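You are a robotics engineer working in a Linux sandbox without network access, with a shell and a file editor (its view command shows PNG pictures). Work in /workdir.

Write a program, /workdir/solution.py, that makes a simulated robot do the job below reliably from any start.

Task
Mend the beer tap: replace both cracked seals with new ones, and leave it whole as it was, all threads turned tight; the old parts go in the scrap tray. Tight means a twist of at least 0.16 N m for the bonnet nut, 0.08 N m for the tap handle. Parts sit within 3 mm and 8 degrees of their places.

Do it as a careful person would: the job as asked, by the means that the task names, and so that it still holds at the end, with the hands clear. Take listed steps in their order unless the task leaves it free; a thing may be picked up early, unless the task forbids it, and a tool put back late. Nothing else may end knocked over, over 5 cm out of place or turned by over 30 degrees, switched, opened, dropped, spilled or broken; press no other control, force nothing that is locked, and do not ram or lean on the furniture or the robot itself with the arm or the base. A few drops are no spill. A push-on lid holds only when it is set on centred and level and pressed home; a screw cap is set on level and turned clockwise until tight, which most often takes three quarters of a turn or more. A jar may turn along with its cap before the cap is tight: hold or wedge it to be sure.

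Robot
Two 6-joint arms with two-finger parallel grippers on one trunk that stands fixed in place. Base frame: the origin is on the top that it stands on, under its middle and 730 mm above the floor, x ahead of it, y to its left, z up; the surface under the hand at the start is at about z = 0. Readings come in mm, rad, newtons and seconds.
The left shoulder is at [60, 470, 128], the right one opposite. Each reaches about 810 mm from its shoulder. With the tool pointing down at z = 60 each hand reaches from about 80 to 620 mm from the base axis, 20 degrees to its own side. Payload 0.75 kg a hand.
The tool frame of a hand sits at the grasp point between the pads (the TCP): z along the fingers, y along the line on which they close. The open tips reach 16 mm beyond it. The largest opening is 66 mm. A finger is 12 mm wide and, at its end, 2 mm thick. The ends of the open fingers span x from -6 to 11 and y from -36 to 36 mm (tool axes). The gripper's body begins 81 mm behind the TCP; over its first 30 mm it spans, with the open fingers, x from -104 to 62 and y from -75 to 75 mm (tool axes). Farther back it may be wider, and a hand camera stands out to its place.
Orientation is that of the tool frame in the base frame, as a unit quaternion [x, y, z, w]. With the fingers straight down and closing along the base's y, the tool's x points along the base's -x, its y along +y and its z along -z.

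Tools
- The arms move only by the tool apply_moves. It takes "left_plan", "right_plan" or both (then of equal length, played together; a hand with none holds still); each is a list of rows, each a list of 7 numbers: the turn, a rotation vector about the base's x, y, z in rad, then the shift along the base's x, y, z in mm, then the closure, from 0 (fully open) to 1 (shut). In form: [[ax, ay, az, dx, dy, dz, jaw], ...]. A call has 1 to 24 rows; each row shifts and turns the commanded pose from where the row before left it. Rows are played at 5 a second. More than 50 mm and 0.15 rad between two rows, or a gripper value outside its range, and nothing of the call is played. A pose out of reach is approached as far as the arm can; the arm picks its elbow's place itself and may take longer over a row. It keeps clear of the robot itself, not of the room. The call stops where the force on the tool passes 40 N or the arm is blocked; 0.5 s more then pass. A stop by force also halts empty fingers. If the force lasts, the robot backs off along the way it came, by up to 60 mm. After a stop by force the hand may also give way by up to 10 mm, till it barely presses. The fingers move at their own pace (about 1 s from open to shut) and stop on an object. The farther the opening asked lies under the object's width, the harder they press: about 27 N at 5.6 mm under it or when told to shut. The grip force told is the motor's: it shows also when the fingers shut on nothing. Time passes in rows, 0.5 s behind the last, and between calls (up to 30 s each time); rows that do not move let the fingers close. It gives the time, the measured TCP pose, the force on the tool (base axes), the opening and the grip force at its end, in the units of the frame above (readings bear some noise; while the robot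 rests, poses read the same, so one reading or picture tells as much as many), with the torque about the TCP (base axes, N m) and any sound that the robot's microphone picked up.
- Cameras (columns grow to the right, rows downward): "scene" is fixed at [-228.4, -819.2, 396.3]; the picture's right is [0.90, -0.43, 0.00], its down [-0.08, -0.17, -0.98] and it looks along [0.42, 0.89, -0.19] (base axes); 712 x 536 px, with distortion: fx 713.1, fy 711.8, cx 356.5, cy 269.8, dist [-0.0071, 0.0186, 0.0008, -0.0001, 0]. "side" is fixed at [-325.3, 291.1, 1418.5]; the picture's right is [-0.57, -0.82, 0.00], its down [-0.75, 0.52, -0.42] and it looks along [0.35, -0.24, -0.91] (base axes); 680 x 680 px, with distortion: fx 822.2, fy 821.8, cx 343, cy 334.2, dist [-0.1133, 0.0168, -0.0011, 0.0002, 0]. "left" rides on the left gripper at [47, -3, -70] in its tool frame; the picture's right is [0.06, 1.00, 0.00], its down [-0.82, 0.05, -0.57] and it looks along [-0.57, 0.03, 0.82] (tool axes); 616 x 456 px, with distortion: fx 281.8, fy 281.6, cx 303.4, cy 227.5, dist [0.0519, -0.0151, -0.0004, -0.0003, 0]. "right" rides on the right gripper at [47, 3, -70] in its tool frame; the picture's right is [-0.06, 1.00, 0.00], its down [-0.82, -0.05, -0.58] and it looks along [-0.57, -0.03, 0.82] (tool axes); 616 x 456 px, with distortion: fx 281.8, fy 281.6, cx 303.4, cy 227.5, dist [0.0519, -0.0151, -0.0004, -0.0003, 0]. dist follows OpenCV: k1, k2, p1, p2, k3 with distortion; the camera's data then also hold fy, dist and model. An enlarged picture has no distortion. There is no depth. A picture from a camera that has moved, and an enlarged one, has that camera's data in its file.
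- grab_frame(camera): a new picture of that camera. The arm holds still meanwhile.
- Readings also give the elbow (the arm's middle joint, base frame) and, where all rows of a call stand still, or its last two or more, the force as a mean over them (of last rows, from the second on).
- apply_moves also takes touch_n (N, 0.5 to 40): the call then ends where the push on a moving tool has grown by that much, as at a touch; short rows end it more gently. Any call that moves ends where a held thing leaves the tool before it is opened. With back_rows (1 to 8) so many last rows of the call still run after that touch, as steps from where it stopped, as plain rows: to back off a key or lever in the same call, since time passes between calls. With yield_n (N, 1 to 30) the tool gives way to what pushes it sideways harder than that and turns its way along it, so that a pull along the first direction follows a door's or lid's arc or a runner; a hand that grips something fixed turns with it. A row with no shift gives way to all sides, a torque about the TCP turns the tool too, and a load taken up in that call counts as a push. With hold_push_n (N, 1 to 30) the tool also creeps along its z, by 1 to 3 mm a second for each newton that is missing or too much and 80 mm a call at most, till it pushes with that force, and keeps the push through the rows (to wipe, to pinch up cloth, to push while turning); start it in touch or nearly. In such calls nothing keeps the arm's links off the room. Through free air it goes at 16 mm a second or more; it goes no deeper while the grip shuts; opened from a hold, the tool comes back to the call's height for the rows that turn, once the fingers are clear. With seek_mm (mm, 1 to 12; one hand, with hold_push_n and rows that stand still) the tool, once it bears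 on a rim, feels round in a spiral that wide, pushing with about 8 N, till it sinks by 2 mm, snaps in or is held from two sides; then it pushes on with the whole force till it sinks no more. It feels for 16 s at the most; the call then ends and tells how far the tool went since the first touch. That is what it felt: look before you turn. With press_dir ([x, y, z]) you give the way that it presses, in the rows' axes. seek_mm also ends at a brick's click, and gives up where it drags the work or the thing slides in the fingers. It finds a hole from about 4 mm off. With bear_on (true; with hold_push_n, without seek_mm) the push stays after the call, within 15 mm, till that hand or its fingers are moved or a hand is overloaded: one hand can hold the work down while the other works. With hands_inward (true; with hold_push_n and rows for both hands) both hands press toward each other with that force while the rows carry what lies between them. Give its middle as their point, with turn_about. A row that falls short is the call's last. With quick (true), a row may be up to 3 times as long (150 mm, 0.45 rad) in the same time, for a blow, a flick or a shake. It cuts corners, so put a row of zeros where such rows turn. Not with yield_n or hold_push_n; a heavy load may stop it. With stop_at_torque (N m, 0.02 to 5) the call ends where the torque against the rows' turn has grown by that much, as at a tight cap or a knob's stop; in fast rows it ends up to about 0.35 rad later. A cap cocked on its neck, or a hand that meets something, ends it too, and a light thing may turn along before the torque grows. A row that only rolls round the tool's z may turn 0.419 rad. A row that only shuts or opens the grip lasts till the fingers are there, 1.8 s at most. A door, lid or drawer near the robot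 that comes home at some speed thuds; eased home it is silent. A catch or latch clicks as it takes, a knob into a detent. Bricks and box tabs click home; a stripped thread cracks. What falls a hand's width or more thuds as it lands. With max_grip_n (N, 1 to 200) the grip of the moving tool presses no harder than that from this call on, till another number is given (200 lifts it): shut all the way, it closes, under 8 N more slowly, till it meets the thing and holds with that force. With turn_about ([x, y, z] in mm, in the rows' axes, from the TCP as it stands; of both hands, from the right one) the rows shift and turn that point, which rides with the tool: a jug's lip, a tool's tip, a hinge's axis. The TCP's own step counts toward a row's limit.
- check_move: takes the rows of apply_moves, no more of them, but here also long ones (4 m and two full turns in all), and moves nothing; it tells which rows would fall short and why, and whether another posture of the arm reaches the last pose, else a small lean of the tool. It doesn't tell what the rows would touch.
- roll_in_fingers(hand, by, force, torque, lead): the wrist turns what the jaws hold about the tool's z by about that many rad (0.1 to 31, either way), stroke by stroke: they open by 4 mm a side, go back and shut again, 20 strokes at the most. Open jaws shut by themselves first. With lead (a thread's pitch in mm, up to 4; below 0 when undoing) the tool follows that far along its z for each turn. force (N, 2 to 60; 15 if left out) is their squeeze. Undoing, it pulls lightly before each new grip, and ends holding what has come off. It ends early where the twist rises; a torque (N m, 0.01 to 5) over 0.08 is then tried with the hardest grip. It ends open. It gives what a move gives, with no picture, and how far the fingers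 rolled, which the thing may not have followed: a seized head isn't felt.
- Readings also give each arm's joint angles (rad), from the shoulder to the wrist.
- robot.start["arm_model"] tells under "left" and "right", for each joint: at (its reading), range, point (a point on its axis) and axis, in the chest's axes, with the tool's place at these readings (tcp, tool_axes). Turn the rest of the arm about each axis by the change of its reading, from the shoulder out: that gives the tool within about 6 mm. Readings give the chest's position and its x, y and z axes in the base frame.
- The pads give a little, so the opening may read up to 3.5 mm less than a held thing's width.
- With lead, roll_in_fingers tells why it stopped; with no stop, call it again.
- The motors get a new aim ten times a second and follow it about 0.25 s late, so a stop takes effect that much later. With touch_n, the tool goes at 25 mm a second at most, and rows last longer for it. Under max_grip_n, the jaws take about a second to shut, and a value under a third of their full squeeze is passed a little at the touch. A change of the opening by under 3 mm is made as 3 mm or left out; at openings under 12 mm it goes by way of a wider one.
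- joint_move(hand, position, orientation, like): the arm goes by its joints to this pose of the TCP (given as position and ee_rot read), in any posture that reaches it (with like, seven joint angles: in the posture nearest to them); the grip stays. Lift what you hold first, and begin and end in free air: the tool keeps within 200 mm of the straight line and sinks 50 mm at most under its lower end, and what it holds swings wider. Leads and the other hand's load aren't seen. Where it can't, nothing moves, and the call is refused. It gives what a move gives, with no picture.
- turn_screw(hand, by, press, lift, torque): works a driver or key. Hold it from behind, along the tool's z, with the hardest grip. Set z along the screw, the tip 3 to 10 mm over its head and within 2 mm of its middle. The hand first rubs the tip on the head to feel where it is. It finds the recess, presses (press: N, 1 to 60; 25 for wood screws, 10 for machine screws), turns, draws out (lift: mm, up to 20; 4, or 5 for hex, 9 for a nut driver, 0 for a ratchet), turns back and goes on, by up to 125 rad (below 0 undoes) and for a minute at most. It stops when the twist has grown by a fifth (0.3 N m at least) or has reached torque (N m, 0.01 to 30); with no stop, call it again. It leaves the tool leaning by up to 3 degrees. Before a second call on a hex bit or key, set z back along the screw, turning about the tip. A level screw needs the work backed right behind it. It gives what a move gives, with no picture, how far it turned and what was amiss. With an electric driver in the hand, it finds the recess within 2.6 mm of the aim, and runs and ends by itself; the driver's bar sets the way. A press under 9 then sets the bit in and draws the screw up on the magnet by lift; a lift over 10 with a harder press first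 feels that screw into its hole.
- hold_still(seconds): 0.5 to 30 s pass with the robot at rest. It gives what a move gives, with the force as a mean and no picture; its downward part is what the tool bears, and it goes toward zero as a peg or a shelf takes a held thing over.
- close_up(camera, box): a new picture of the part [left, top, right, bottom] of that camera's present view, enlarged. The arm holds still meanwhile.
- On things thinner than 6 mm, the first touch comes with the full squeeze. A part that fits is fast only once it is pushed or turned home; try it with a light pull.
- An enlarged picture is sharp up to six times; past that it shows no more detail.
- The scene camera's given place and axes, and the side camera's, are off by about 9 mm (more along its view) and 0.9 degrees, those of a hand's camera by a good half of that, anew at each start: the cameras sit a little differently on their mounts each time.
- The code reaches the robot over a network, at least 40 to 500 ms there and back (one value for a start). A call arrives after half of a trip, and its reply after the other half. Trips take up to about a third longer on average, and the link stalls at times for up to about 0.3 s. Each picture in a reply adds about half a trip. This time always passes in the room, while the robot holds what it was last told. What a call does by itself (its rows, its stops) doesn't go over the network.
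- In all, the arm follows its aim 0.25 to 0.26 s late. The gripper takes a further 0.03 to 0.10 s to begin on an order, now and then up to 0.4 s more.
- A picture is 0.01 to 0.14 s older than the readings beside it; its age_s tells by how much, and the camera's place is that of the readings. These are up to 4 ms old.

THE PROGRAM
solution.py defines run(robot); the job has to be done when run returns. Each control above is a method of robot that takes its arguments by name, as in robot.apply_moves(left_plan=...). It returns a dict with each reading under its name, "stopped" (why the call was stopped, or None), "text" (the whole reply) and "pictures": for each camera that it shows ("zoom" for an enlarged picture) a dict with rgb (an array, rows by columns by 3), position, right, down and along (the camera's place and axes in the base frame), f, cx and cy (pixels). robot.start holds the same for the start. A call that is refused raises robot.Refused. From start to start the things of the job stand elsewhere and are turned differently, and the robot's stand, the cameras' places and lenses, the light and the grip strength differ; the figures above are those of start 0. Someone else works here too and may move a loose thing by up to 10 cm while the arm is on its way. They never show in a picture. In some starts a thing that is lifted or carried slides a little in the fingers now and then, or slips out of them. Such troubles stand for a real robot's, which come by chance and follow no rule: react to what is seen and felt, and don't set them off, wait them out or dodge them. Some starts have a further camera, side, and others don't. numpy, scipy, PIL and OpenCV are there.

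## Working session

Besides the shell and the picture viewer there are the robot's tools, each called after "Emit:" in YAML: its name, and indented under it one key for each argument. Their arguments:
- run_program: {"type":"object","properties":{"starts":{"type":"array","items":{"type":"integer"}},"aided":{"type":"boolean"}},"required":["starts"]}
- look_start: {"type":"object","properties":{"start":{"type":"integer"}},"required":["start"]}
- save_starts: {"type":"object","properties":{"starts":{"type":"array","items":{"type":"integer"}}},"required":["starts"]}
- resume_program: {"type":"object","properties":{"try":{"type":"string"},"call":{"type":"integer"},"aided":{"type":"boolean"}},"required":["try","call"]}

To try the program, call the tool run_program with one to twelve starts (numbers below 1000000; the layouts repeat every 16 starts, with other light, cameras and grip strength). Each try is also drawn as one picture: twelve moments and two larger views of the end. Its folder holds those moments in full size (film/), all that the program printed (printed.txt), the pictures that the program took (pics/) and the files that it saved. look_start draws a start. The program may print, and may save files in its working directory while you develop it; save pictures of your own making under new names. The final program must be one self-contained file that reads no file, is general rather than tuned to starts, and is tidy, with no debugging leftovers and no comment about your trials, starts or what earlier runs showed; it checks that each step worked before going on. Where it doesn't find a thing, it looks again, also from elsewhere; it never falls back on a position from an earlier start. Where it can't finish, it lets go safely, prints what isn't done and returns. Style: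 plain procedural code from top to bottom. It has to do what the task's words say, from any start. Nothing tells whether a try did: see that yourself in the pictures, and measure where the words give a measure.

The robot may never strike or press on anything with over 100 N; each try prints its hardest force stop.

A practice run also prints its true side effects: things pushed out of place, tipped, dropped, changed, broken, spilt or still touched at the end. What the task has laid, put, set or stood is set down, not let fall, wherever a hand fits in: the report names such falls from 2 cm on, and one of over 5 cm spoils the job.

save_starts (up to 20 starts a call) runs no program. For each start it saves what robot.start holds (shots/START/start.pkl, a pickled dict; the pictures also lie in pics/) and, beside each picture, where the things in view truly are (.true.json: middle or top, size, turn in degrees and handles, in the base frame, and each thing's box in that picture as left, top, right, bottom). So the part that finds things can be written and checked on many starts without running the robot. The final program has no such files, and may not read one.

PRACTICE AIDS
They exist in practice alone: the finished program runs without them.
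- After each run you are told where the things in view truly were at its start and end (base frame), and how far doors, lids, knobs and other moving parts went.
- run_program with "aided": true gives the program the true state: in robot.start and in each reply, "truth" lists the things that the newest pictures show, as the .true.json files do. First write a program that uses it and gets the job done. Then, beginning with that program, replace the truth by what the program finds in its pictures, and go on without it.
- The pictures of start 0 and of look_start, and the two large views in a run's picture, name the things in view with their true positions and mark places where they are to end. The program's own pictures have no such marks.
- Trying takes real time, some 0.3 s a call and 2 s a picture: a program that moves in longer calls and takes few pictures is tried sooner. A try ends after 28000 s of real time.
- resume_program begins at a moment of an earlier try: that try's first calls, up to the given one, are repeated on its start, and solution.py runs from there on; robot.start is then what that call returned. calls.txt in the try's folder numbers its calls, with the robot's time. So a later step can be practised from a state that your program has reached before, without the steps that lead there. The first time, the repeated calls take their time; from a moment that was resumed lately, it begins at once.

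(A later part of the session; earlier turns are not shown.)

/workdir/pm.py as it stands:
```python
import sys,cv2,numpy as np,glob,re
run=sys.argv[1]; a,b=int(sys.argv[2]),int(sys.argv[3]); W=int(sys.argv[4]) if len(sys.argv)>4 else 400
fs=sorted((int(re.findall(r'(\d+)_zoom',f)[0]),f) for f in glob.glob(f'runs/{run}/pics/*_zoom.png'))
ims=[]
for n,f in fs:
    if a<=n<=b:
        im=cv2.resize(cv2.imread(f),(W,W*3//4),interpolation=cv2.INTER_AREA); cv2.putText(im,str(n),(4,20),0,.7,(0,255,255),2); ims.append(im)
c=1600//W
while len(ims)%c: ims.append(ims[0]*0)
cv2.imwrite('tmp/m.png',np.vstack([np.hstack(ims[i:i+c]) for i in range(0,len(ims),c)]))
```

View /workdir/tmp/tr.png

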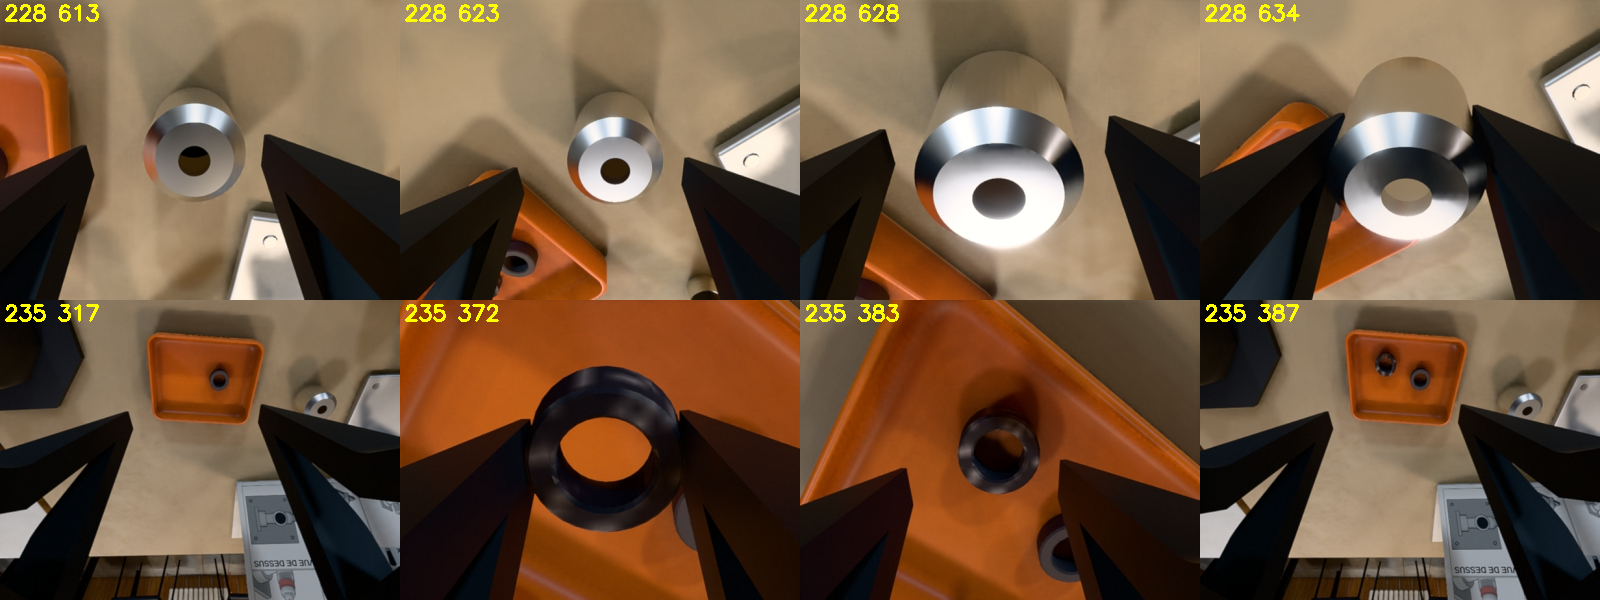

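View /workdir/tmp/m228.png

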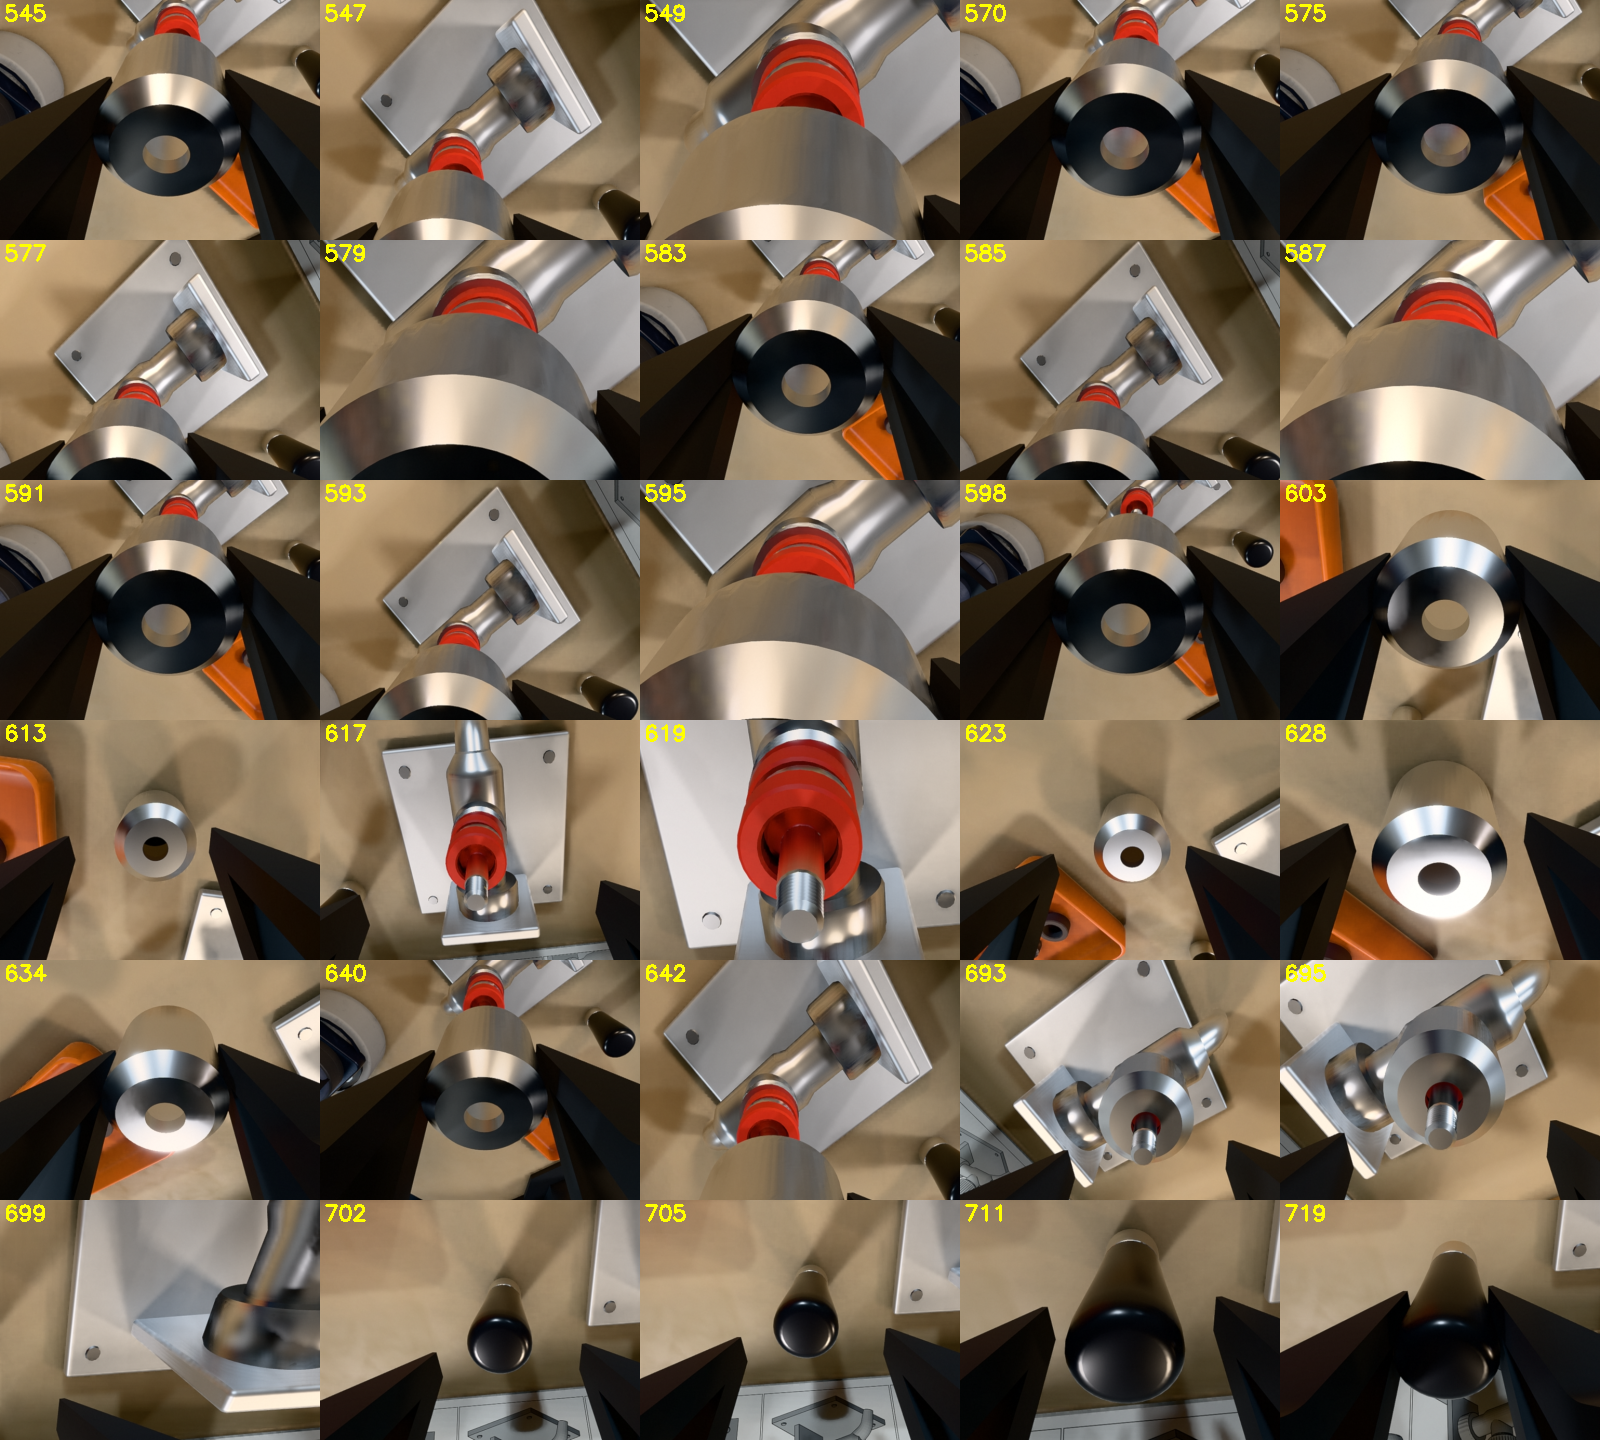

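View /workdir/tmp/m227.png

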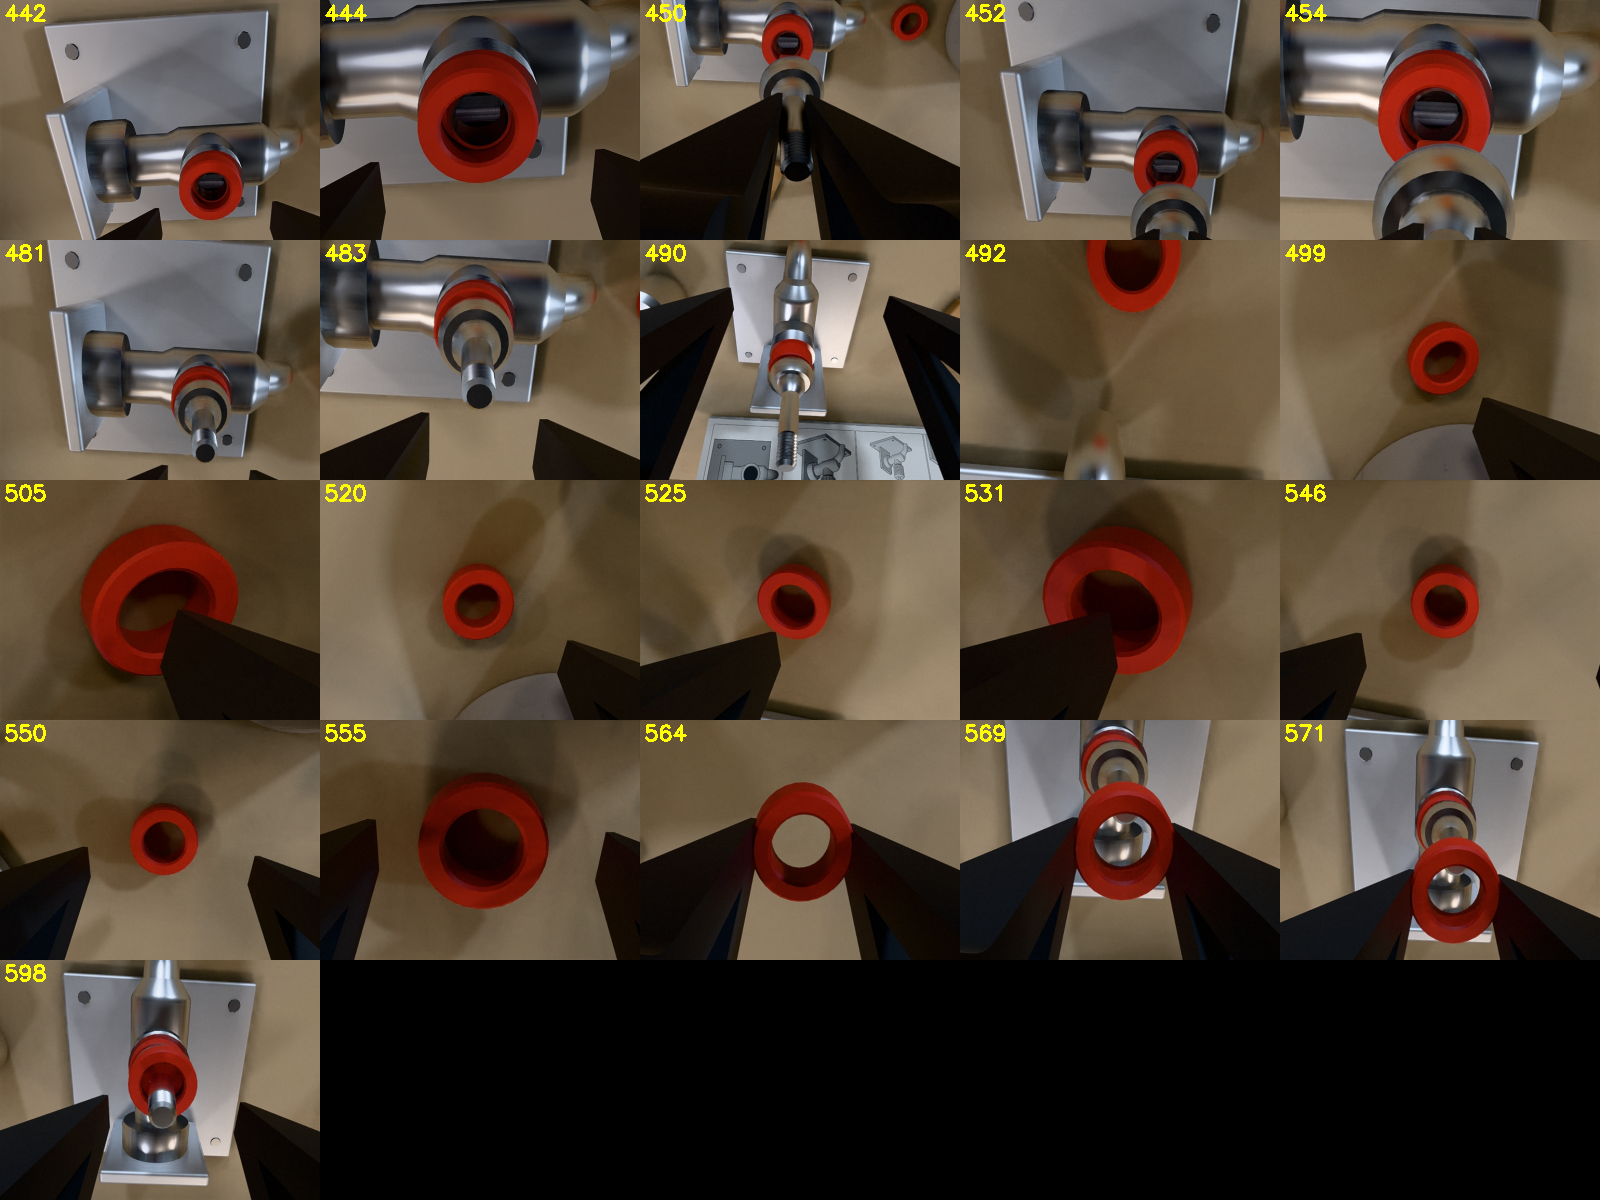

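```bash
cd /workdir; python pm.py 097_start228 335 400 320; sed -n 1,30p solution.py; grep -n -i "start [0-9]\|trial\|earlier run\|todo\|debug\|truth\|pickle\|imwrite\|imread\|np.save\|np.load" solution.py; awk 'length>150' solution.py | wc -l; python -m py_compile solution.py && echo compiles
```

```text
"""Mend the beer tap: strip it, scrap both cracked seals, fit the new ones and screw it together again.

Everything is located with the hand cameras by fitting edge models to their pictures. The tap is fixed,
so each sight of it also tells how far a hand truly is from where its motors read it.
Lengths are in mm, angles in rad; poses are 4 x 4 matrices.
"""
import re
from itertools import islice, product
from types import SimpleNamespace

import cv2
import numpy as np
from scipy.spatial.transform import Rotation


class Trouble(Exception):
    """A step could not be done."""


# ---------------------------------------------------------------- geometry
X, Y, Z = np.eye(3)


def rot(v):
    return Rotation.from_rotvec(v).as_matrix()


def rotvec(R):
    return Rotation.from_matrix(R).as_rotvec()

0
compiles
```

View /workdir/tmp/m.png

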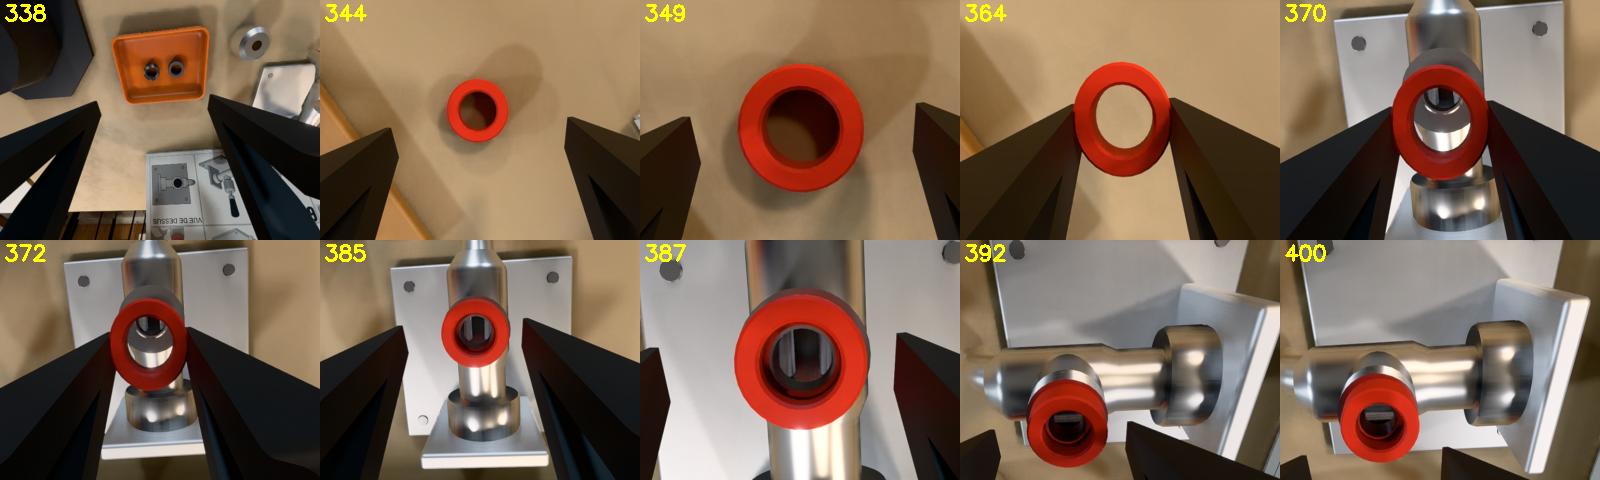

